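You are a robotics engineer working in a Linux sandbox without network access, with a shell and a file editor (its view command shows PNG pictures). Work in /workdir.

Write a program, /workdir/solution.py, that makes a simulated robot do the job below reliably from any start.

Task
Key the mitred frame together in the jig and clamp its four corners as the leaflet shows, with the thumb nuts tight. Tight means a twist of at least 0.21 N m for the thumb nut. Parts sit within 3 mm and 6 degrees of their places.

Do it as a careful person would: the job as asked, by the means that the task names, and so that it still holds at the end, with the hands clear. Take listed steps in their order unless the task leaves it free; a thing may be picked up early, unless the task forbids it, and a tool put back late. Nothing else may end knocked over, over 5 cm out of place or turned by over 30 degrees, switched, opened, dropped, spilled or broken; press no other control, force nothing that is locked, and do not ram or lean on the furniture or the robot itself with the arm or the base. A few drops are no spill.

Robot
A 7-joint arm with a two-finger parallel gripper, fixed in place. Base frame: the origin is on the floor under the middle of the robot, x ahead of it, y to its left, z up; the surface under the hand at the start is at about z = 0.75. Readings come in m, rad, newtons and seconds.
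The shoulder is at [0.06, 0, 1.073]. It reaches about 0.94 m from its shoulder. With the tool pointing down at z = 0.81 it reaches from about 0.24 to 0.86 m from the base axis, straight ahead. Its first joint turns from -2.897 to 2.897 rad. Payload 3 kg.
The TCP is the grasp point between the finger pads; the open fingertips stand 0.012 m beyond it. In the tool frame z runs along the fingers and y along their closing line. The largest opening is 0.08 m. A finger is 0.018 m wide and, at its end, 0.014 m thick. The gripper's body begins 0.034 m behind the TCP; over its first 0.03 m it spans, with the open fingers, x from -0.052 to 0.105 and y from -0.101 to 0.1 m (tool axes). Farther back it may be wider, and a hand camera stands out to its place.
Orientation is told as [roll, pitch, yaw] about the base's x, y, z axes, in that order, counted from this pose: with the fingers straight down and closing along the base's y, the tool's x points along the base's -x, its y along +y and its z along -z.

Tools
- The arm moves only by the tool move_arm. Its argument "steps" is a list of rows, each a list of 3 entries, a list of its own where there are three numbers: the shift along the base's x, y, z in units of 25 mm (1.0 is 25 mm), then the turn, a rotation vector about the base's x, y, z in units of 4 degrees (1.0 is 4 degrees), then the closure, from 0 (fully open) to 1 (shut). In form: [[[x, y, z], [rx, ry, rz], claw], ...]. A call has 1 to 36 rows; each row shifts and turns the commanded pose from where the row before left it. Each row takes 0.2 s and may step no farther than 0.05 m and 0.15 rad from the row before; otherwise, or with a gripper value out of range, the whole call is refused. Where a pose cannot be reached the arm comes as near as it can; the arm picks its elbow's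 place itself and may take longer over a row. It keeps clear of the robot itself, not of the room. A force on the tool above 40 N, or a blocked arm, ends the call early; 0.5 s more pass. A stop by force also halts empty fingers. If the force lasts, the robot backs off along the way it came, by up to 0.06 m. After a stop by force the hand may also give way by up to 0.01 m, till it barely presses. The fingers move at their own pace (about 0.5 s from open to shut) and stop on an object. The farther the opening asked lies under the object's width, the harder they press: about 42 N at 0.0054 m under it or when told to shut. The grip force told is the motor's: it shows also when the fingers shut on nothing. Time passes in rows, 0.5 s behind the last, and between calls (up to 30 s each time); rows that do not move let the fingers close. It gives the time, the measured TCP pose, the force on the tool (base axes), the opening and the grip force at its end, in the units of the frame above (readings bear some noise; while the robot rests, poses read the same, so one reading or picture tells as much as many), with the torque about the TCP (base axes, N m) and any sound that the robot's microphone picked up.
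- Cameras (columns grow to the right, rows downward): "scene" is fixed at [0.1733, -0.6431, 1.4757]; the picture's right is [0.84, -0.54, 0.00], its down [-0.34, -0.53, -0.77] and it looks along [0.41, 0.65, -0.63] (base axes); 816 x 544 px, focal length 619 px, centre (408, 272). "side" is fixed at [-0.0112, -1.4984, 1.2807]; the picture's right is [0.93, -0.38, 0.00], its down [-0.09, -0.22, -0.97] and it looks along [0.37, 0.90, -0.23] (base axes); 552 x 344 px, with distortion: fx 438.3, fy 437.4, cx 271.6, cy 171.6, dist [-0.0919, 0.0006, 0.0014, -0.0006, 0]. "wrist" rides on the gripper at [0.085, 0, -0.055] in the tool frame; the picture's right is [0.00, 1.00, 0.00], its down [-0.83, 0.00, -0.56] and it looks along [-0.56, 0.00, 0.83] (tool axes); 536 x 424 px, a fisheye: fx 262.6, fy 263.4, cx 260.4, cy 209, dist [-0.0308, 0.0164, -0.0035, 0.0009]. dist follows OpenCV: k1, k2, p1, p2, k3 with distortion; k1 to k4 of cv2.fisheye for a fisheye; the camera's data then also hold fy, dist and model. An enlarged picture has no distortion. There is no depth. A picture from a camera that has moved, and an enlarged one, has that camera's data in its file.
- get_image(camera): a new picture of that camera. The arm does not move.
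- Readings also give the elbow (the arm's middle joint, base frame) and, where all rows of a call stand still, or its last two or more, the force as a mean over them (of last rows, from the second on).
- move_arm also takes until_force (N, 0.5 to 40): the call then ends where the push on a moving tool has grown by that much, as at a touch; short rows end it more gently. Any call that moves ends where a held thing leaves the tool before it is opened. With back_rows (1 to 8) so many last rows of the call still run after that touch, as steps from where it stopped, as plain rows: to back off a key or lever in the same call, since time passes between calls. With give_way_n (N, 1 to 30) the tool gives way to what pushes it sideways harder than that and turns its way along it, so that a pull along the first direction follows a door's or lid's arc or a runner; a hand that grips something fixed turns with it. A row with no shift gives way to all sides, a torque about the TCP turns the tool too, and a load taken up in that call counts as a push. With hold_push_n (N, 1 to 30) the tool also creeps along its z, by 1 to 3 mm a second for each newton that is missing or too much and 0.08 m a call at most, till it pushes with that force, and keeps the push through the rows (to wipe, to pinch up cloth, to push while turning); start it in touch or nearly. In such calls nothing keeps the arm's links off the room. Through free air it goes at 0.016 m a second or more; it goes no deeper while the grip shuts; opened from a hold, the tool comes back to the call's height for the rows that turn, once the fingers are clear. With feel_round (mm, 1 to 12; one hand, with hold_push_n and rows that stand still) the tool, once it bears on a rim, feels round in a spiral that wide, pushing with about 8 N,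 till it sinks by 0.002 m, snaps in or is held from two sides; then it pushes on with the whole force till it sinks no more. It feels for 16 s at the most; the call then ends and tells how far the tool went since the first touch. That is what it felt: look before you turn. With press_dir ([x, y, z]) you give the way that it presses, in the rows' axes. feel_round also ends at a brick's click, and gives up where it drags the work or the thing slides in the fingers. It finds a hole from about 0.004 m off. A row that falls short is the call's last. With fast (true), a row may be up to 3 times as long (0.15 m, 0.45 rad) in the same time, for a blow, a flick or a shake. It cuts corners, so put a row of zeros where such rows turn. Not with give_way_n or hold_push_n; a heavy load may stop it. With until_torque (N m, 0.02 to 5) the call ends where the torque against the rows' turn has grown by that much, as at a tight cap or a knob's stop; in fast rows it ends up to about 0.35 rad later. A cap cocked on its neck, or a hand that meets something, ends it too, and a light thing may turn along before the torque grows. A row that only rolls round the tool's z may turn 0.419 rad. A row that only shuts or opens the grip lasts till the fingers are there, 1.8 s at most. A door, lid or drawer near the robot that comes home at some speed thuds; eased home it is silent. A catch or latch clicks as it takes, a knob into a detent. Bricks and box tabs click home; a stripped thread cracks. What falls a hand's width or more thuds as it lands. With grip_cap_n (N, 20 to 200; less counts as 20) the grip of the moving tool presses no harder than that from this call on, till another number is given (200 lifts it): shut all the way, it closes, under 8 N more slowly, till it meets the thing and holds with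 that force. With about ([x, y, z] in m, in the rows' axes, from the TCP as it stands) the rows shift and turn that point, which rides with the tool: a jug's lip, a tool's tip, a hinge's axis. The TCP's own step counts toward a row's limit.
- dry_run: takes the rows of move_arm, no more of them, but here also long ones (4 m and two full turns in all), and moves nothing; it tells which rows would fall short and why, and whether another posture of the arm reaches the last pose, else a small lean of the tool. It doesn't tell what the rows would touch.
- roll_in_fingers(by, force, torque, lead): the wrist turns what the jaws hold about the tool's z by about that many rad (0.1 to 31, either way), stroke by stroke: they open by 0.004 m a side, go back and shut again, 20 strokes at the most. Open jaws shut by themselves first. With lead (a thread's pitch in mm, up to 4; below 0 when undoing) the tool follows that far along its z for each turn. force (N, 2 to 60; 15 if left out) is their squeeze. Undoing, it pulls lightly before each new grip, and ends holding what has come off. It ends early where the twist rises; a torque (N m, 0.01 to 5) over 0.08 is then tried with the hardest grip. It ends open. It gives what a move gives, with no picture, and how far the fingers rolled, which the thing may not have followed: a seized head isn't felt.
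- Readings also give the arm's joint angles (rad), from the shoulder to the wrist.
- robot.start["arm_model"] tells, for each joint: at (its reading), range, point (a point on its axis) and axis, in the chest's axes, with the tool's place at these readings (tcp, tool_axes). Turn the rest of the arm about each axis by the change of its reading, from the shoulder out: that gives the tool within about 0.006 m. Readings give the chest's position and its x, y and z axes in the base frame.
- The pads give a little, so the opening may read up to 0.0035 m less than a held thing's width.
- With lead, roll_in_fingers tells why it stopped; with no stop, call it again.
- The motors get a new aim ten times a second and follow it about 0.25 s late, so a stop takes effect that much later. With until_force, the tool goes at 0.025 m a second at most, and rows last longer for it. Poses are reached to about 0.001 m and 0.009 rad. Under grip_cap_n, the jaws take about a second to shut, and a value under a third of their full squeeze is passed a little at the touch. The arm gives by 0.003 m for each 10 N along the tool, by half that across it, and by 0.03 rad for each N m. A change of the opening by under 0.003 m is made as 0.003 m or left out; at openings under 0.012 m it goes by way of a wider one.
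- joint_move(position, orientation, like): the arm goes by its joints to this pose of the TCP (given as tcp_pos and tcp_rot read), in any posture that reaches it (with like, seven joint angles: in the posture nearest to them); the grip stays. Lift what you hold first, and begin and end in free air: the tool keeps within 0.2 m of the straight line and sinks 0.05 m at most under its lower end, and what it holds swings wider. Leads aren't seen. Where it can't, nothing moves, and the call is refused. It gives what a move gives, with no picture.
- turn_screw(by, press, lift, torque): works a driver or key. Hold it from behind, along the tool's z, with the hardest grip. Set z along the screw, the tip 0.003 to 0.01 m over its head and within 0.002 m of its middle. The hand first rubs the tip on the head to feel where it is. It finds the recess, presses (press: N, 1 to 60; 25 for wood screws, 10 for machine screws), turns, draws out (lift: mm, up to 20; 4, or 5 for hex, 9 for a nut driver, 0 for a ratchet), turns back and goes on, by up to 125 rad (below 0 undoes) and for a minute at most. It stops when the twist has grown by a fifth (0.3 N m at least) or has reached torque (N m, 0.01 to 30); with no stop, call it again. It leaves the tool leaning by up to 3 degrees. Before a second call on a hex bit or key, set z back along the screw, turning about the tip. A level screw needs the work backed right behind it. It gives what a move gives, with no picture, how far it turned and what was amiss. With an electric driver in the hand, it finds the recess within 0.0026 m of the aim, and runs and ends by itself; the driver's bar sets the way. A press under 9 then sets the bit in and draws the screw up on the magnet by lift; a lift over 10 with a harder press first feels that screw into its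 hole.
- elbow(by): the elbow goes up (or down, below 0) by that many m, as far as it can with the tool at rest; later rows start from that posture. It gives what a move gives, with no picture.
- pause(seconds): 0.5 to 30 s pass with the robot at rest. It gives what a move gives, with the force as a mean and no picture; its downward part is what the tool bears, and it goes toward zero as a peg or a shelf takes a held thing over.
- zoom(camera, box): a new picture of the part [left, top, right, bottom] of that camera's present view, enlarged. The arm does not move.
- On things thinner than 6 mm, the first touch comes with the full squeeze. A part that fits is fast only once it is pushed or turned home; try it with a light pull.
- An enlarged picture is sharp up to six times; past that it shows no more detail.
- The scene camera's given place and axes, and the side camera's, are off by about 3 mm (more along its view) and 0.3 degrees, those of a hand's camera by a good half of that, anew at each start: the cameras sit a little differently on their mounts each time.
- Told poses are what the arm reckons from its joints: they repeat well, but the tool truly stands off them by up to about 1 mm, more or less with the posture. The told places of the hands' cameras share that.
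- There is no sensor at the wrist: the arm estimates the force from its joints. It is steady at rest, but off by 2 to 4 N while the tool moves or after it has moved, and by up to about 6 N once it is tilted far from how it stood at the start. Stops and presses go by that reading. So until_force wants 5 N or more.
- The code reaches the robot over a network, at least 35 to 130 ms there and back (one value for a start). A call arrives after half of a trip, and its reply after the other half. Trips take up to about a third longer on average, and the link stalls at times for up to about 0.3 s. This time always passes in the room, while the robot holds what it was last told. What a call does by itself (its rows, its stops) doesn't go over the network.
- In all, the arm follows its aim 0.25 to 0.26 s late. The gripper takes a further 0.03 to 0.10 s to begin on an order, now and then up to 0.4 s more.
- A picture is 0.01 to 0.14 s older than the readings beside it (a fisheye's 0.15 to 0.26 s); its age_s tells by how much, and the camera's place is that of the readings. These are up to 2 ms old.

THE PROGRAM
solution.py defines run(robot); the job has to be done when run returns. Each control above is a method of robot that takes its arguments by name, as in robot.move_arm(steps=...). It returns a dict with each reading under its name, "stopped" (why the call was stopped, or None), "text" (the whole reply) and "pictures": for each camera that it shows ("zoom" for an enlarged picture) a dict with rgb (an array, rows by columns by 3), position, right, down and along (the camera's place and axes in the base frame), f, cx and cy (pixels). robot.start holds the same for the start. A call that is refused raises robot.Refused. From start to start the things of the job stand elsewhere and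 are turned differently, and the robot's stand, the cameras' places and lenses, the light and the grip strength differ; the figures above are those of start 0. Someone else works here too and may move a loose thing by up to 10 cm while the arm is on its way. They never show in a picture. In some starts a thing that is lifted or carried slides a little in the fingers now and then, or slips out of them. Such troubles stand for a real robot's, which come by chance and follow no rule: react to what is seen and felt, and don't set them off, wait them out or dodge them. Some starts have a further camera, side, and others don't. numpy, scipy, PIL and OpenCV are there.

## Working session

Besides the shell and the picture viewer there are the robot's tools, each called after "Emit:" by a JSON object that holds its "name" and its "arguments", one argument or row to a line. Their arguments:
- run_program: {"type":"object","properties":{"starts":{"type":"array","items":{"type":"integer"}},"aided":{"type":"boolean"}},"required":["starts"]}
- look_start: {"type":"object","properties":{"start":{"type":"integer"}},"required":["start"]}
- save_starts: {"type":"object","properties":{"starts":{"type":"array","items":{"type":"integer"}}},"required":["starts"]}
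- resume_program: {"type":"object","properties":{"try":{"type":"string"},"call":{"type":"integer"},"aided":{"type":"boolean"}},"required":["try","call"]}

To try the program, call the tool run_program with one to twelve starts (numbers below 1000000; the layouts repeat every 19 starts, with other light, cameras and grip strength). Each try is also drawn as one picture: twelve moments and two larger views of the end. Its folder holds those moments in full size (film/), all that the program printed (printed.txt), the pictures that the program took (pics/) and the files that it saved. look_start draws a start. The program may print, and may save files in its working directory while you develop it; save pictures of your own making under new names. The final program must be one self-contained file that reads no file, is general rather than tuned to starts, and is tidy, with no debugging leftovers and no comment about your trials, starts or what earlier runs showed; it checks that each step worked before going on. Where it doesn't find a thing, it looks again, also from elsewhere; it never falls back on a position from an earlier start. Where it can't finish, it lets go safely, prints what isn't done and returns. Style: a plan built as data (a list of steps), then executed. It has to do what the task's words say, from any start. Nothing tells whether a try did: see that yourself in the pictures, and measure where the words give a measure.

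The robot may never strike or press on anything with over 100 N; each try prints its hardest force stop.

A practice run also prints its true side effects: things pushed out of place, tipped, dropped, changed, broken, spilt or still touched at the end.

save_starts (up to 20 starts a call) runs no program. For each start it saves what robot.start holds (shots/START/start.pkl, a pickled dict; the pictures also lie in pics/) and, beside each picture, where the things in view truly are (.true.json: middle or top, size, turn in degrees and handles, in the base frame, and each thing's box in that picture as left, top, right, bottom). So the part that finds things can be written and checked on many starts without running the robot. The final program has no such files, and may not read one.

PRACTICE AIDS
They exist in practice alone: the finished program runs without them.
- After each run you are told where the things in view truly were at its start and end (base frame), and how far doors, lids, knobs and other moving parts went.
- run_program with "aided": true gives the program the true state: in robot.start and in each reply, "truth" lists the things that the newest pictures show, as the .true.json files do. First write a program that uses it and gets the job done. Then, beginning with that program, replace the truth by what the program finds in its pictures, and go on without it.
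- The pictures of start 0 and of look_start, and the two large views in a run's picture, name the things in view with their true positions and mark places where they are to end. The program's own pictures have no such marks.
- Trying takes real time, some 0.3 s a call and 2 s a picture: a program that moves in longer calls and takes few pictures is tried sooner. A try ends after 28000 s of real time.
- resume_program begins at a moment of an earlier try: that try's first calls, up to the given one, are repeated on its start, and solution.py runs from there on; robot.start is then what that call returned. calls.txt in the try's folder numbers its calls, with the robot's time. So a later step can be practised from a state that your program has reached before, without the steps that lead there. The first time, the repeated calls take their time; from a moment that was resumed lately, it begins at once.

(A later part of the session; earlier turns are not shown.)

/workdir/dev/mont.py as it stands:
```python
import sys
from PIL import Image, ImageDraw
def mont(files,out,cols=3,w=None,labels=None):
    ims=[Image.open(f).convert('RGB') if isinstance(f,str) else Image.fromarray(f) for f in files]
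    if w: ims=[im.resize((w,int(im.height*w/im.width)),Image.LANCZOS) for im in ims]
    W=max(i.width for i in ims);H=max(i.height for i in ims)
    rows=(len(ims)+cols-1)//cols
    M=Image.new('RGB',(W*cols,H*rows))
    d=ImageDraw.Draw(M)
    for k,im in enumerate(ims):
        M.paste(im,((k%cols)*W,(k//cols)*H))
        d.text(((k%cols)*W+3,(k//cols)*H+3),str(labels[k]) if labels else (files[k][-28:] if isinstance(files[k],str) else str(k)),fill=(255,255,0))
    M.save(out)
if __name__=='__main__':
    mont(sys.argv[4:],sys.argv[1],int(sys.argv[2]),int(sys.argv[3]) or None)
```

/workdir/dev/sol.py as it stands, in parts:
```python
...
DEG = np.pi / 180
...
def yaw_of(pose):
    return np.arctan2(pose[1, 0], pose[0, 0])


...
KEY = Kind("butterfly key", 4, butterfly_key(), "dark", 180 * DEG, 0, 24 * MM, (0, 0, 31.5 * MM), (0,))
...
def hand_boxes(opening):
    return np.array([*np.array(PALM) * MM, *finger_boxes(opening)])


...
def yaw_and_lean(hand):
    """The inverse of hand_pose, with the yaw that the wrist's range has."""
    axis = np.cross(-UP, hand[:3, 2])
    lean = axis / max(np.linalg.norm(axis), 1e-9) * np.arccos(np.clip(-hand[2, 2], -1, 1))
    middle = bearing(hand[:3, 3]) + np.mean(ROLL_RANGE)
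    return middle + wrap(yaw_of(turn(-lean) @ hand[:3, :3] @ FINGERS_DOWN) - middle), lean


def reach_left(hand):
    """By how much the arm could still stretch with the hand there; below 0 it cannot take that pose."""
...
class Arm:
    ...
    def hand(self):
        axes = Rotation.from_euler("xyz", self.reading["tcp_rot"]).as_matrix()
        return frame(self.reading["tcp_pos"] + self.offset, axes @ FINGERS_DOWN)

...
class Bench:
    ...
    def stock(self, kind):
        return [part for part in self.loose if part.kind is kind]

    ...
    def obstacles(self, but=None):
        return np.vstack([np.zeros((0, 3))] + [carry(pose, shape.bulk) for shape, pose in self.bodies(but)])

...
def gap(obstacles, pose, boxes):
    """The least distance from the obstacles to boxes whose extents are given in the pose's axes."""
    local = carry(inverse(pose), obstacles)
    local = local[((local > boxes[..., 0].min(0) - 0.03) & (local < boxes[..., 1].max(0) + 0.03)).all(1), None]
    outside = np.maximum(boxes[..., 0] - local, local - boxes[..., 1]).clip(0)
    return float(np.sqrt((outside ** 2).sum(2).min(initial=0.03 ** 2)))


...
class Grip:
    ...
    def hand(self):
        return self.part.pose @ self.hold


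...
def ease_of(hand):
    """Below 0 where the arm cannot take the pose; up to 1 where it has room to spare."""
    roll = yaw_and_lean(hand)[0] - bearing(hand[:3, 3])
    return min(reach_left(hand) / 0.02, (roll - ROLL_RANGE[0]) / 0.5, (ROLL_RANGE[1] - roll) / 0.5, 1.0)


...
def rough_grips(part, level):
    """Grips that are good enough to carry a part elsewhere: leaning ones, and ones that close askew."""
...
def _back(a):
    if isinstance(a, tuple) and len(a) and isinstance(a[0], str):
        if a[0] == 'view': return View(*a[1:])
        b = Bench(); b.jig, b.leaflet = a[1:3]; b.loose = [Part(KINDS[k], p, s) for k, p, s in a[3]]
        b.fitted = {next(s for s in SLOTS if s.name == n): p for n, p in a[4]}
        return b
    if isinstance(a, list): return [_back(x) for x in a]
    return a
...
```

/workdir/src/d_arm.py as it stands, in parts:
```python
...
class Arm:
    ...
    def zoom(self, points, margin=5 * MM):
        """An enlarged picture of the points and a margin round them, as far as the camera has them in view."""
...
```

```bash
cd /workdir && ls runs/013_start0/snaps | awk -F_ '$2>=440 && $2<=480'; ls runs/013_start0/film; sed -n 345,358p runs/013_start0/calls.txt; cd runs/013_start0/snaps; ../../../dev/py ../../../dev/mont.py /tmp/m.png 3 500 $(ls | awk -F_ '$2>=447 && $2<=480'); grep -n "roll \|lowered.*nut" ../log.txt | cut -c1-200
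```

```text
083_00447_sight.jpg
084_00449_sight.jpg
085_00451_sight.jpg
086_00453_sight.jpg
087_00479_check.jpg
00_0s.png
01_31s.png
02_67s.png
03_94s.png
04_135s.png
05_169s.png
06_235s.png
07_298s.png
08_429s.png
09_626s.png
10_930s.png
11_1035s.png
345 449.8 s zoom
346 451.2 s move_arm
347 451.4 s get_image
348 451.5 s zoom
349 453.0 s move_arm
350 453.1 s get_image
351 453.2 s zoom
352 454.9 s move_arm
353 476.9 s roll_in_fingers
354 478.0 s move_arm
355 479.6 s move_arm
356 479.7 s get_image
357 479.8 s zoom
358 485.1 s move_arm
322: 454.9  lowered far left thumb nut 7.781 [0.6, 1.8, -1.4] True
324: 476.9  roll 6.981 [-0.003, -0.007, 1.658] 0]] fingers rolled: 2.269 strokes: 2 stopped: the grip shut on nothing
340: 500.6  lowered far right thumb nut 7.669 [1.9, 0.5, 1.1] True
342: 563.3  roll 5.069 [0.002, 0.0, -2.012] 0]] fingers rolled: 16.93 strokes: 6
343: 625.9  roll 3.369 [0.002, 0.001, -2.023] 0]] fingers rolled: 15.708 strokes: 6
344: 661.2  roll 2.969 [0.002, -0.016, -0.152] 0]] fingers rolled: 5.445 strokes: 4 stopped: the twist at the wrist rose to the torque asked for
359: 685.9  lowered near left thumb nut 10.067 [0.1, -1.3, 0.7] True
362: 757.4  roll 4.667 [-0.005, -0.005, -1.841] 0]] fingers rolled: 20.944 strokes: 7
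363: 820.6  roll 2.567 [-0.004, -0.002, -1.861] 0]] fingers rolled: 15.708 strokes: 6
364: 843.9  roll 1.567 [-0.002, 0.007, -0.18] 0]] fingers rolled: 1.117 strokes: 3 stopped: the twist at the wrist rose to the torque asked for
379: 868.6  lowered near right thumb nut 7.762 [-3.0, -3.1, 1.0] True
381: 930.1  roll 4.462 [0.004, -0.008, -2.365] 0]] fingers rolled: 16.755 strokes: 6
382: 992.4  roll 1.662 [-0.005, -0.012, -2.366] 0]] fingers rolled: 15.708 strokes: 6
383:1028.0  roll 1.062 [-0.011, 0.014, -0.714] 0]] fingers rolled: 5.428 strokes: 4 stopped: the twist at the wrist rose to the torque asked for
```

View /tmp/m.png

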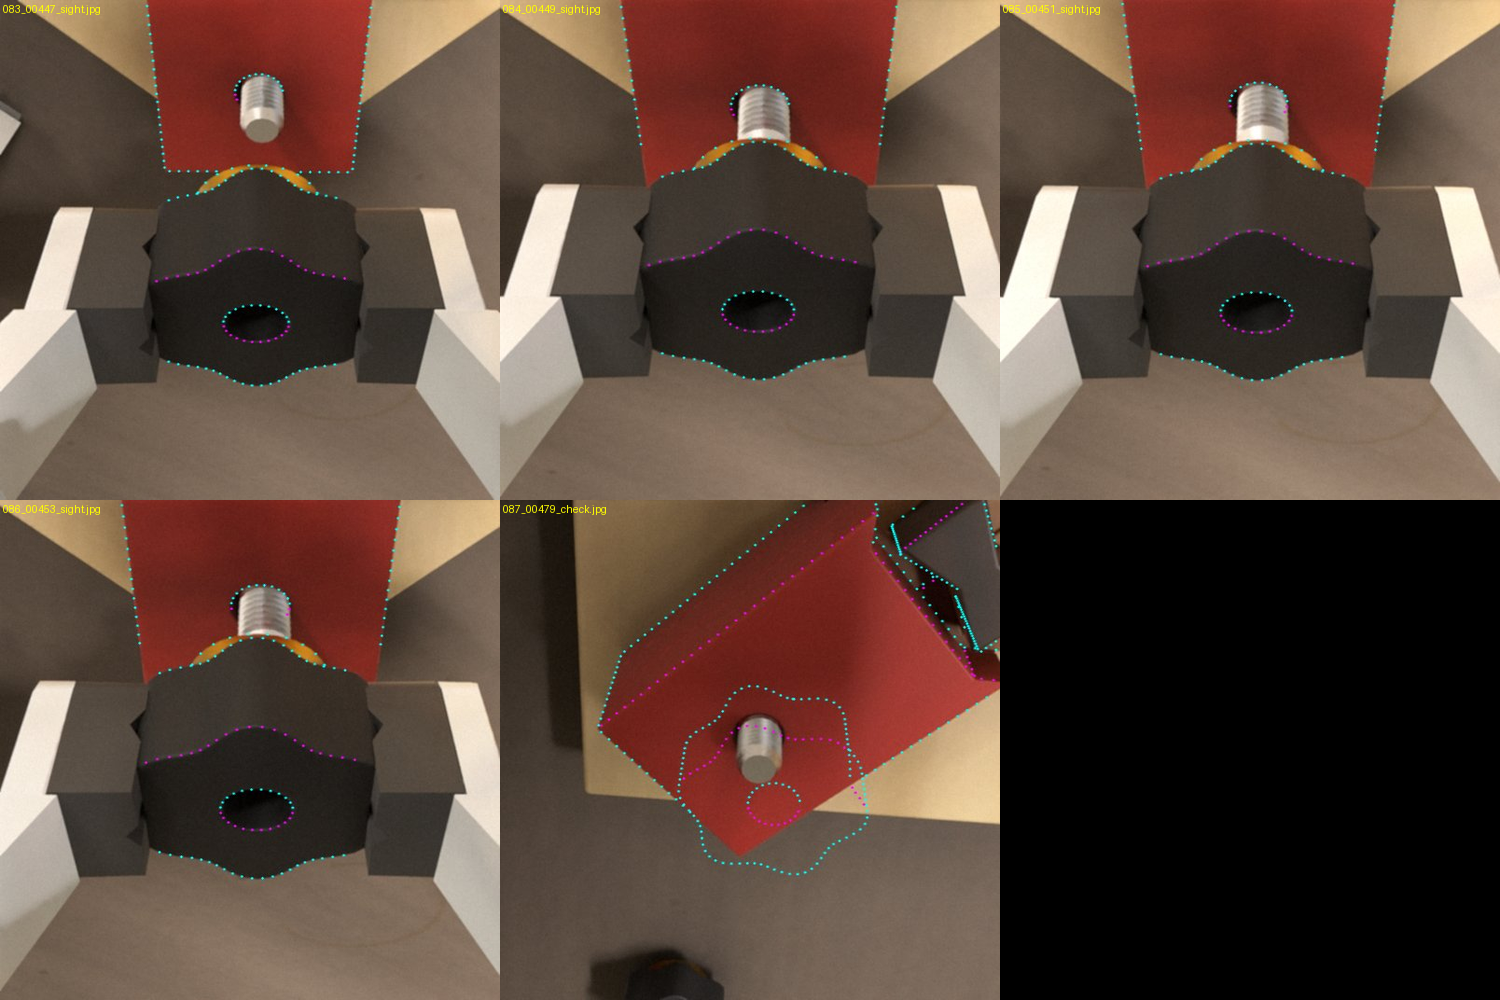

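```bash
cd /workdir && cat > solution.py <<'E'
import numpy as np
def show(tag, r):
    t=r['text']
    print(tag, r['time_s'], r['tcp_pos'], r['tcp_rot'], r['contact_force'], r['wrist_torque'], r['gripper_width'], t.split('chest axes')[-1][50:].replace('\n',' '))
def run(robot):
    show('start', robot.start)
    box=[180,130,340,290]
    robot.zoom(camera='wrist',box=box)
    for by in (1.0,1.269,1.0,1.0):
        r=robot.roll_in_fingers(by=by,lead=1.25); show('roll',r)
        robot.zoom(camera='wrist',box=box)
    print(r['text'])
E
```

```text
(no output)
```

Emit:
{"name": "resume_program", "arguments": {
  "try": "013_start0",
  "call": 352
}}

```text
start 0: the program ran to its end; ended at 497 s after 9 calls; force stops 0; side effects: none; picture: runs/014_start0/film.png
truly, at the start (base frame, m): long mitred moulding middle [0.689, 0.378, 0.759], turned -178.0 degrees; short mitred moulding middle [0.673, 0.509, 0.759], turned -1.0 degrees; long mitred moulding middle [0.53, 0.446, 0.759], turned 0.0 degrees; short mitred moulding middle [0.542, 0.643, 0.759], turned -60.0 degrees; butterfly key middle [0.785, -0.172, 0.764], turned -18.0 degrees; corner hold-down middle [0.466, 0.051, 0.765], turned 53.0 degrees; butterfly key middle [0.694, -0.059, 0.764], turned -19.0 degrees; corner hold-down middle [0.632, -0.181, 0.765], turned -99.0 degrees; butterfly key middle [0.617, -0.291, 0.764], turned 16.0 degrees; corner hold-down middle [0.825, -0.299, 0.765], turned 36.0 degrees; butterfly key middle [0.566, -0.36, 0.764], turned -126.0 degrees; corner hold-down middle [0.365, -0.149, 0.765], turned 28.0 degrees; thumb nut middle [0.689, -0.278, 0.759], turned 9.0 degrees; thumb nut middle [0.714, -0.143, 0.759], turned 171.0 degrees;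 thumb nut middle [0.545, -0.077, 0.759], turned 111.0 degrees; thumb nut middle [0.476, -0.19, 0.759], turned 15.0 degrees
truly, at the end (base frame, m): long mitred moulding middle [0.737, 0.15, 0.777], turned 90.0 degrees; short mitred moulding middle [0.666, 0.252, 0.777], turned -180.0 degrees; long mitred moulding middle [0.593, 0.15, 0.777], turned -90.0 degrees; short mitred moulding middle [0.665, 0.048, 0.777], turned 0.0 degrees; butterfly key middle [0.737, 0.252, 0.782], turned -48.0 degrees; corner hold-down middle [0.567, 0.279, 0.783], turned -45.0 degrees; butterfly key middle [0.737, 0.047, 0.782], turned 45.0 degrees; corner hold-down middle [0.764, 0.279, 0.783], turned -135.0 degrees; butterfly key middle [0.594, 0.253, 0.782], turned -134.0 degrees; corner hold-down middle [0.565, 0.02, 0.783], turned 44.0 degrees; butterfly key middle [0.593, 0.048, 0.782], turned -45.0 degrees; corner hold-down middle [0.764, 0.021, 0.783], turned 135.0 degrees; thumb nut middle [0.689, -0.278, 0.759], turned 9.0 degrees; thumb nut middle [0.771, 0.286, 0.814], turned -23.0 degrees; thumb nut middle [0.545, -0.077, 0.759], turned 111.0 degrees; thumb nut middle [0.476, -0.19, 0.759], turned 15.0 degrees
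start 454.9 [0.7705, 0.2856, 0.8217] [0.004, -0.007, 0.789] [0.6, 1.8, -1.4] [-0.33, 0.08, 0.16] 0.0272 0.0, 1.0]] stopped in row 4: the force on the tool changed by as much as was asked; the commanded pose now lies on the row's line, as far along as the tool got
roll 460.8 [0.7698, 0.2869, 0.8246] [0.005, -0.005, -0.215] [-0.7, -2.5, -1.5] [0.11, -0.02, -0.06] 0.0424 0]] fingers rolled: 0.995 strokes: 1
roll 475.4 [0.7704, 0.2856, 0.8241] [0.005, -0.012, -0.424] [-0.1, 0.9, -0.6] [-0.07, 0.03, 0.01] 0.0424 0]] fingers rolled: 1.274 strokes: 2
roll 482.2 [0.7705, 0.2857, 0.8246] [0.014, 0.0, -1.429] [1.4, -2.1, -0.3] [0.1, 0.2, 0.01] 0.0424 0]] fingers rolled: 0.995 strokes: 1
roll 496.6 [0.7704, 0.286, 0.8243] [0.012, 0.001, -1.47] [0.3, 1.1, 0.5] [-0.27, 0.12, 0.05] 0.0426 0]] fingers rolled: 0.995 strokes: 1
time_s: 496.6
tcp_pos: [0.7704, 0.286, 0.8243]
tcp_rot: [0.012, 0.001, -1.47]
contact_force: [0.3, 1.1, 0.5]
mean force: [0.45, 1.09, 0.49]
wrist_torque: [-0.27, 0.12, 0.05]
gripper_width: 0.0426
gripper_force: 0.1
joint angles: [0.504, 1.009, -0.185, 1.159, 0.185, 0.977, 1.772]
elbow: [0.339, 0.1369, 1.173]
chest position: [-0.0001, -0.0001, 1.073]
chest axes: [[1.0, 0.0, 0.0], [0.0, 1.0, 0.0], [0.0, 0.0, 1.0]]
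fingers rolled: 0.995
strokes: 1
```

```bash
cd /workdir && cat > solution.py <<'E'
import numpy as np
D=np.pi/180
def show(tag, r):
    t=r['text']
    print(tag, r['time_s'], r['tcp_pos'], r['tcp_rot'], r['contact_force'], r['wrist_torque'], r['gripper_width'], np.round(r['joint_angles'],2).tolist() if 'joint_angles' in r else '', t.split('chest axes')[-1][57:].replace('\n',' ')[:150])
S=[0,0,0]
def roll(a,c,step=24):
    n=int(np.ceil(abs(a)/step)); return [[S,[0,0,a/n/4],c]]*n
def dz(mm,c,n=1): return [[[0,0,mm/25/n],S,c]]*n
def run(robot):
    print([k for k in robot.start])
    show('start', robot.start)
    box=[180,130,340,290]
    m=robot.move_arm
    show('pull0',m(steps=dz(3,1,2)+dz(0,1,2)))
    show('ccw',m(steps=roll(120,1)+dz(0,1,2)))
    show('down',m(steps=dz(-6,1,3),until_force=6))
    show('cw',m(steps=roll(-240,1,12)+dz(0,1,2),hold_push_n=6))
    show('pull',m(steps=dz(4,1,2)+dz(0,1,2)))
    show('back',m(steps=dz(-3,1,2)+dz(0,1,2)))
    robot.zoom(camera='wrist',box=box)
    for i in range(6):
        show('ret',m(steps=dz(0,0.4)+roll(240,0.4)+dz(-0.83,0.4)+dz(0,0.4)+dz(0,1)))
        robot.zoom(camera='wrist',box=box)
        show('cw',m(steps=roll(-240,1)+dz(0,1),until_torque=0.3))
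    show('ret',m(steps=dz(0,0.4)+roll(240,0.4)+dz(-0.83,0.4)+dz(0,0.4)))
    for i in range(5):
        r=robot.roll_in_fingers(by=4,lead=1.25,torque=0.35); show('roll',r)
        if r['stopped']: break
    robot.zoom(camera='wrist',box=box)
E
```

```text
(no output)
```

Emit:
{"name": "resume_program", "arguments": {
  "try": "013_start0",
  "call": 352
}}

```text
start 0: the program ran to its end; ended at 571 s after 30 calls; force stops 0; side effects: none; picture: runs/015_start0/film.png
truly, at the start (base frame, m): long mitred moulding middle [0.689, 0.378, 0.759], turned -178.0 degrees; short mitred moulding middle [0.673, 0.509, 0.759], turned -1.0 degrees; long mitred moulding middle [0.53, 0.446, 0.759], turned 0.0 degrees; short mitred moulding middle [0.542, 0.643, 0.759], turned -60.0 degrees; butterfly key middle [0.785, -0.172, 0.764], turned -18.0 degrees; corner hold-down middle [0.466, 0.051, 0.765], turned 53.0 degrees; butterfly key middle [0.694, -0.059, 0.764], turned -19.0 degrees; corner hold-down middle [0.632, -0.181, 0.765], turned -99.0 degrees; butterfly key middle [0.617, -0.291, 0.764], turned 16.0 degrees; corner hold-down middle [0.825, -0.299, 0.765], turned 36.0 degrees; butterfly key middle [0.566, -0.36, 0.764], turned -126.0 degrees; corner hold-down middle [0.365, -0.149, 0.765], turned 28.0 degrees; thumb nut middle [0.689, -0.278, 0.759], turned 9.0 degrees; thumb nut middle [0.714, -0.143, 0.759], turned 171.0 degrees; thumb nut middle [0.545, -0.077, 0.759], turned 111.0 degrees; thumb nut middle [0.476, -0.19, 0.759], turned 15.0 degrees
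truly, at the end (base frame, m): long mitred moulding middle [0.737, 0.15, 0.777], turned 90.0 degrees; short mitred moulding middle [0.666, 0.252, 0.777], turned -180.0 degrees; long mitred moulding middle [0.593, 0.15, 0.777], turned -90.0 degrees; short mitred moulding middle [0.665, 0.048, 0.777], turned 0.0 degrees; butterfly key middle [0.737, 0.252, 0.782], turned -48.0 degrees; corner hold-down middle [0.567, 0.279, 0.783], turned -45.0 degrees; butterfly key middle [0.737, 0.047, 0.782], turned 45.0 degrees; corner hold-down middle [0.764, 0.279, 0.783], turned -135.0 degrees; butterfly key middle [0.594, 0.253, 0.782], turned -134.0 degrees; corner hold-down middle [0.565, 0.02, 0.783], turned 44.0 degrees; butterfly key middle [0.593, 0.048, 0.782], turned -45.0 degrees; corner hold-down middle [0.764, 0.021, 0.783], turned 135.0 degrees; thumb nut middle [0.689, -0.278, 0.759], turned 9.0 degrees; thumb nut middle [0.771, 0.286, 0.807], turned -42.0 degrees; thumb nut middle [0.545, -0.077, 0.759], turned 111.0 degrees; thumb nut middle [0.476, -0.19, 0.759], turned 15.0 degrees
 0.0272  
down 460.0 [0.7709, 0.2857, 0.8218] [0.002, -0.01, 2.882] [2.2, 0.8, -1.9] [0.07, -0.03, -0.03] 0.0272  001, 1.0]] stopped in row 3: the force on the tool changed by as much as was asked; the commanded pose now lies on the row's line, as far along as the
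cw 465.1 [0.7705, 0.2859, 0.8211] [0.0, -0.009, -1.307] [-1.0, 3.6, 6.5] [-0.34, 0.37, -0.07] 0.0272  0]]
pull 466.6 [0.7705, 0.2858, 0.8211] [0.0, -0.009, -1.307] [1.9, 4.1, -0.5] [-0.26, 0.25, -0.01] 0.0272  0]]
back 468.1 [0.7705, 0.2859, 0.8211] [0.0, -0.009, -1.307] [3.2, 3.2, 2.1] [-0.27, 0.29, -0.01] 0.0272  
ret 473.3 [0.7711, 0.2856, 0.8173] [0.0, -0.009, 2.881] [3.0, 2.9, 1.3] [-0.2, 0.11, 0.16] 0.0274  001, 1.0]]
cw 476.3 [0.7706, 0.2859, 0.8166] [-0.002, -0.009, -1.31] [1.9, 3.2, 0.2] [-0.28, 0.23, -0.09] 0.0274  001, 1.0]]
ret 480.4 [0.7701, 0.2856, 0.8163] [-0.002, -0.009, 2.885] [-0.8, 3.5, 0.5] [-0.29, 0.04, 0.18] 0.0274  0]]
cw 483.4 [0.7708, 0.285, 0.8156] [-0.002, -0.01, -1.316] [2.3, 5.7, -0.4] [-0.31, 0.04, 0.06] 0.0274  001, 1.0]]
ret 487.9 [0.7704, 0.2859, 0.8162] [-0.001, -0.009, 2.881] [2.8, 2.5, -2.0] [-0.08, 0.19, 0.17] 0.0272  001, 1.0]]
cw 490.8 [0.7708, 0.2853, 0.8154] [-0.002, -0.01, -1.316] [2.1, 5.5, -0.6] [-0.31, 0.02, -0.04] 0.0272  001, 1.0]]
ret 495.6 [0.7699, 0.286, 0.8153] [-0.002, -0.009, 2.883] [0.7, 2.9, -0.2] [-0.09, 0.03, 0.0] 0.0272  0]]
cw 498.6 [0.7707, 0.2849, 0.8147] [-0.002, -0.013, -1.316] [1.9, 4.4, -0.4] [-0.25, -0.13, -0.01] 0.0272  001, 1.0]]
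ret 503.6 [0.7706, 0.2857, 0.8147] [0.0, -0.009, 2.88] [3.0, 3.1, -0.3] [-0.07, -0.08, 0.07] 0.0272  001, 1.0]]
cw 506.8 [0.7706, 0.2857, 0.8139] [0.0, -0.009, -1.314] [2.1, 5.3, 0.0] [-0.43, -0.16, -0.01] 0.0272  001, 1.0]]
ret 511.3 [0.7706, 0.2857, 0.8135] [-0.007, -0.007, 2.885] [3.0, 2.9, 0.0] [-0.13, 0.27, -0.03] 0.0274  0]]
cw 515.5 [0.7709, 0.2857, 0.8129] [-0.005, -0.008, -1.314] [3.8, 2.9, -0.3] [-0.08, 0.1, -0.05] 0.0272  001, 1.0]]
ret 519.4 [0.7698, 0.2848, 0.8125] [-0.004, -0.006, 2.876] [-0.4, -0.8, -0.5] [0.08, -0.01, 0.0] 0.0482  
roll 529.0 [0.771, 0.2848, 0.8121] [-0.002, 0.005, -1.124] [-1.4, -0.6, 0.9] [-0.06, 0.0, 0.07] 0.0426  gers rolled: 3.997 strokes: 2
roll 556.2 [0.7706, 0.2855, 0.8113] [0.014, -0.004, 1.164] [-0.4, 1.6, 1.2] [-0.15, -0.08, 0.16] 0.0426  gers rolled: 3.997 strokes: 3
roll 570.4 [0.7706, 0.2853, 0.8112] [0.007, -0.011, 1.368] [-0.5, -0.2, 0.1] [-0.1, -0.09, 0.07] 0.0426  gers rolled: 0.663 strokes: 2 stopped: the twist at the wrist rose to the torque asked for
```

```bash
cd /workdir && tail -n 8 runs/015_start0/calls.txt; head -n 4 runs/015_start0/printed.txt | cut -c1-600; cat > solution.py <<'E'
import numpy as np
D=np.pi/180
def show(tag, r):
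    t=r['text']
    print(tag, r['tcp_rot'][2], r['wrist_torque'][2], r['gripper_width'], t.split('chest axes')[-1][62:].replace('\n',' ')[:60])
S=[0,0,0]
def roll(a,c,step=24):
    n=int(np.ceil(abs(a)/step)); return [[S,[0,0,a/n/4],c]]*n
def dz(mm,c,n=1): return [[[0,0,mm/25/n],S,c]]*n
def run(robot):
    m=robot.move_arm
    show('up',m(steps=dz(2,0.4)+dz(0,1)))
    show('cw',m(steps=roll(-240,1)+dz(0,1),until_torque=0.3))
    show('ret',m(steps=dz(0,0.4)+roll(240,0.4)+dz(-0.83,0.4)+dz(0,0.4)+dz(0,1)))
    show('cw',m(steps=roll(-180,1)+dz(0,1),until_torque=0.3))
    show('ret',m(steps=dz(0,0.4)+roll(180,0.4)+dz(-0.6,0.4)+dz(0,0.4)+dz(0,1)))
    show('cw',m(steps=roll(-50,1)+dz(0,1),until_torque=0.3))
    for i in range(22):
        r=m(steps=roll(-3,1)+dz(0,1,2)); show('step',r)
        if abs(r['wrist_torque'][2])>0.9: break
    for i in range(4):
        show('back',m(steps=roll(2,1)+dz(0,1,2)))
E
```

```text
375 511.3 s move_arm
376 511.5 s zoom
377 515.5 s move_arm
378 519.4 s move_arm
379 529.0 s roll_in_fingers
380 556.2 s roll_in_fingers
381 570.4 s roll_in_fingers
382 570.5 s zoom
['stopped', 'text', 'time_s', 'tcp_pos', 'tcp_rot', 'contact_force', 'wrist_torque', 'gripper_width', 'gripper_force', 'joint angles', 'elbow', "joints allow a turn about the tool's z of", 'chest position', 'chest axes', 'stopped in row 4', 'pictures', 'arm_model']
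start 454.9 [0.7705, 0.2856, 0.8217] [0.004, -0.007, 0.789] [0.6, 1.8, -1.4] [-0.33, 0.08, 0.16] 0.0272  0]] stopped in row 4: the force on the tool changed by as much as was asked; the commanded pose now lies on the row's line, as far along as the tool g
pull0 456.3 [0.7706, 0.2851, 0.8265] [0.004, -0.008, 0.789] [0.0, 0.5, -2.3] [-0.22, -0.04, 0.13] 0.0272  
ccw 458.5 [0.7705, 0.2847, 0.8273] [0.0, -0.012, 2.88] [0.4, 1.7, -0.1] [-0.27, 0.1, -0.04] 0.0272  
```

Emit:
{"name": "resume_program", "arguments": {
  "try": "015_start0",
  "call": 378
}}

```text
start 0: the program ran to its end; ended at 560 s after 25 calls; force stops 0; side effects: mf nut1 is still touched; picture: runs/016_start0/film.png
truly, at the start (base frame, m): long mitred moulding middle [0.689, 0.378, 0.759], turned -178.0 degrees; short mitred moulding middle [0.673, 0.509, 0.759], turned -1.0 degrees; long mitred moulding middle [0.53, 0.446, 0.759], turned 0.0 degrees; short mitred moulding middle [0.542, 0.643, 0.759], turned -60.0 degrees; butterfly key middle [0.785, -0.172, 0.764], turned -18.0 degrees; corner hold-down middle [0.466, 0.051, 0.765], turned 53.0 degrees; butterfly key middle [0.694, -0.059, 0.764], turned -19.0 degrees; corner hold-down middle [0.632, -0.181, 0.765], turned -99.0 degrees; butterfly key middle [0.617, -0.291, 0.764], turned 16.0 degrees; corner hold-down middle [0.825, -0.299, 0.765], turned 36.0 degrees; butterfly key middle [0.566, -0.36, 0.764], turned -126.0 degrees; corner hold-down middle [0.365, -0.149, 0.765], turned 28.0 degrees; thumb nut middle [0.689, -0.278, 0.759], turned 9.0 degrees; thumb nut middle [0.714, -0.143, 0.759], turned 171.0 degrees; thumb nut middle [0.545, -0.077, 0.759], turned 111.0 degrees; thumb nut middle [0.476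, -0.19, 0.759], turned 15.0 degrees
truly, at the end (base frame, m): long mitred moulding middle [0.737, 0.15, 0.777], turned 90.0 degrees; short mitred moulding middle [0.666, 0.252, 0.777], turned -180.0 degrees; long mitred moulding middle [0.593, 0.15, 0.777], turned -90.0 degrees; short mitred moulding middle [0.665, 0.048, 0.777], turned 0.0 degrees; butterfly key middle [0.737, 0.252, 0.782], turned -48.0 degrees; corner hold-down middle [0.567, 0.279, 0.783], turned -45.0 degrees; butterfly key middle [0.737, 0.047, 0.782], turned 45.0 degrees; corner hold-down middle [0.764, 0.279, 0.783], turned -135.0 degrees; butterfly key middle [0.594, 0.253, 0.782], turned -134.0 degrees; corner hold-down middle [0.565, 0.02, 0.783], turned 44.0 degrees; butterfly key middle [0.593, 0.048, 0.782], turned -45.0 degrees; corner hold-down middle [0.764, 0.021, 0.783], turned 135.0 degrees; thumb nut middle [0.689, -0.278, 0.759], turned 9.0 degrees; thumb nut middle [0.771, 0.286, 0.807], turned -44.0 degrees; thumb nut middle [0.545, -0.077, 0.759], turned 111.0 degrees; thumb nut middle [0.476, -0.19, 0.759], turned 15.0 degrees
up 2.876 0.01 0.0272 
cw -1.318 0.01 0.0272 1.0]]
ret 2.878 0.0 0.0272 
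cw -0.267 -0.13 0.0272 1.0]]
ret 2.88 0.17 0.0272 1.0]]
cw 2.005 0.01 0.0272 1.0]]
step 1.958 0.05 0.0272 1.0]]
step 1.907 0.03 0.0272 1.0]]
step 1.857 0.08 0.0272 1.0]]
step 1.801 0.23 0.0272 1.0]]
step 1.753 0.05 0.0272 1.0]]
step 1.695 0.14 0.0272 1.0]]
step 1.646 0.17 0.0272 1.0]]
step 1.596 0.16 0.0272 1.0]]
step 1.546 0.18 0.0272 1.0]]
step 1.493 -0.14 0.0272 1.0]]
step 1.442 0.02 0.0272 1.0]]
step 1.393 0.54 0.0272 1.0]]
step 1.339 0.37 0.0274 1.0]]
step 1.287 0.72 0.0274 1.0]]
step 1.241 0.92 0.0274 1.0]]
back 1.253 0.41 0.0272 1.0]]
back 1.28 -0.58 0.0272 1.0]]
back 1.313 -0.14 0.0274 1.0]]
back 1.351 -0.07 0.0274 1.0]]
```

```bash
cd /workdir && tail -n 6 runs/016_start0/calls.txt; cat > solution.py <<'E'
import numpy as np
def show(tag, r):
    t=r['text']
    print(tag, r['tcp_rot'][2], r['wrist_torque'][2], r['gripper_width'], r['gripper_force'], t.split('chest axes')[-1][62:].replace('\n',' ')[:90])
S=[0,0,0]
def roll(a,c,step=24):
    n=int(np.ceil(abs(a)/step)); return [[S,[0,0,a/n/4],c]]*n
def dz(mm,c,n=1): return [[[0,0,mm/25/n],S,c]]*n
def run(robot):
    m=robot.move_arm
    for i in range(14):
        r=m(steps=roll(-4,1)+dz(0,1,2)); show('step',r)
    show('open',m(steps=dz(0,0.4)+dz(30,0.4)))
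E
```

```text
398 554.2 s move_arm
399 555.4 s move_arm
400 556.7 s move_arm
401 557.9 s move_arm
402 559.1 s move_arm
403 560.3 s move_arm
```

Emit:
{"name": "resume_program", "arguments": {
  "try": "016_start0",
  "call": 399
}}

```text
start 0: the program ran to its end; ended at 575 s after 15 calls; force stops 0; side effects: none; picture: runs/017_start0/film.png
truly, at the start (base frame, m): long mitred moulding middle [0.689, 0.378, 0.759], turned -178.0 degrees; short mitred moulding middle [0.673, 0.509, 0.759], turned -1.0 degrees; long mitred moulding middle [0.53, 0.446, 0.759], turned 0.0 degrees; short mitred moulding middle [0.542, 0.643, 0.759], turned -60.0 degrees; butterfly key middle [0.785, -0.172, 0.764], turned -18.0 degrees; corner hold-down middle [0.466, 0.051, 0.765], turned 53.0 degrees; butterfly key middle [0.694, -0.059, 0.764], turned -19.0 degrees; corner hold-down middle [0.632, -0.181, 0.765], turned -99.0 degrees; butterfly key middle [0.617, -0.291, 0.764], turned 16.0 degrees; corner hold-down middle [0.825, -0.299, 0.765], turned 36.0 degrees; butterfly key middle [0.566, -0.36, 0.764], turned -126.0 degrees; corner hold-down middle [0.365, -0.149, 0.765], turned 28.0 degrees; thumb nut middle [0.689, -0.278, 0.759], turned 9.0 degrees; thumb nut middle [0.714, -0.143, 0.759], turned 171.0 degrees; thumb nut middle [0.545, -0.077, 0.759], turned 111.0 degrees; thumb nut middle [0.476, -0.19, 0.759], turned 15.0 degrees
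truly, at the end (base frame, m): long mitred moulding middle [0.737, 0.15, 0.777], turned 90.0 degrees; short mitred moulding middle [0.666, 0.252, 0.777], turned -180.0 degrees; long mitred moulding middle [0.593, 0.15, 0.777], turned -90.0 degrees; short mitred moulding middle [0.665, 0.048, 0.777], turned 0.0 degrees; butterfly key middle [0.737, 0.252, 0.782], turned -48.0 degrees; corner hold-down middle [0.567, 0.279, 0.783], turned -45.0 degrees; butterfly key middle [0.737, 0.047, 0.782], turned 45.0 degrees; corner hold-down middle [0.764, 0.279, 0.783], turned -135.0 degrees; butterfly key middle [0.594, 0.253, 0.782], turned -134.0 degrees; corner hold-down middle [0.565, 0.02, 0.783], turned 44.0 degrees; butterfly key middle [0.593, 0.048, 0.782], turned -45.0 degrees; corner hold-down middle [0.764, 0.021, 0.783], turned 135.0 degrees; thumb nut middle [0.689, -0.278, 0.759], turned 9.0 degrees; thumb nut middle [0.771, 0.286, 0.807], turned -60.0 degrees; thumb nut middle [0.545, -0.077, 0.759], turned 111.0 degrees; thumb nut middle [0.476, -0.19, 0.759], turned 15.0 degrees
step 1.173 0.44 0.0274 41.9 1.0]]
step 1.105 0.97 0.0274 41.8 1.0]]
step 1.042 0.93 0.0275 41.9 1.0]]
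step 0.967 0.61 0.0285 42.3 
step 0.892 0.38 0.0291 42.0 
step 0.827 0.38 0.0298 41.7 1.0]]
step 0.754 0.83 0.0304 42.1 
step 0.679 0.67 0.0307 42.4 
step 0.609 0.27 0.031 42.4 
step 0.532 0.31 0.031 41.9 
step 0.464 0.34 0.031 41.6 
step 0.389 0.12 0.0309 42.0 1.0]]
step 0.316 0.17 0.0306 41.6 1.0]]
step 0.244 0.03 0.0299 41.7 1.0]]
open 0.243 0.16 0.0478 0.2
```

```bash
cd /workdir && ls runs/013_start17/ck runs/013_start5/ck | tr '\n' ' '; cat >> dev/off.py <<'E'
import sol
def bench_at(f):
    return sol._back(pickle.load(open(f,'rb'))[0])
E
cat > /tmp/t2.py <<'E'
import sys; sys.path.insert(0,'/workdir/dev')
from off import *
f=sorted(glob.glob('/workdir/runs/013_start17/ck/*.pkl'),key=lambda f:int(f.split('/')[-1][:-4]))[-1]
b=bench_at(f); print(b.leaflet[:3,3],yaw_of(b.leaflet))
for p in b.stock(KEY):
    print(p.middle,yaw_of(p.pose)/DEG)
    ob=b.obstacles(but=p)
    for g in rough_grips(p,0.75):
        if reach_left(g.hand)>-0.01:
            y,l=yaw_and_lean(g.hand)
            print(round(y/DEG),l/DEG,'ease %.2f'%ease_of(g.hand),'gap %.1f'%(1e3*gap(ob,g.hand,hand_boxes(g.width+0.008))),'z %.3f'%g.hand[2,3],g.merit)
E
dev/py /tmp/t2.py
```

```text
runs/013_start17/ck: 0.pkl 105.pkl 140.pkl 166.pkl 185.pkl 207.pkl 48.pkl 68.pkl 88.pkl 9.pkl  runs/013_start5/ck: 0.pkl 104.pkl 43.pkl 63.pkl 85.pkl 9.pkl [0.849 0.195 0.753] -0.075627414467932
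[ 0.946 -0.12   0.764] 90.14486776524588
150 [-19.912 -34.691   0.   ] ease -0.41 gap 0.0 z 0.768 -1.134464013796314
150 [-24.89  -43.364   0.   ] ease -0.11 gap 0.0 z 0.768 -1.2217304763960304
165 [-10.255 -38.663   0.   ] ease -0.22 gap 0.0 z 0.768 -0.7417649320975903
165 [-12.819 -48.329   0.   ] ease -0.05 gap 0.0 z 0.768 -0.8290313946973067
180 [  0.101 -40.      0.   ] ease -0.22 gap 0.0 z 0.768 -0.3490658503988659
180 [  0.126 -50.      0.   ] ease -0.05 gap 0.0 z 0.768 -0.4363323129985824
```

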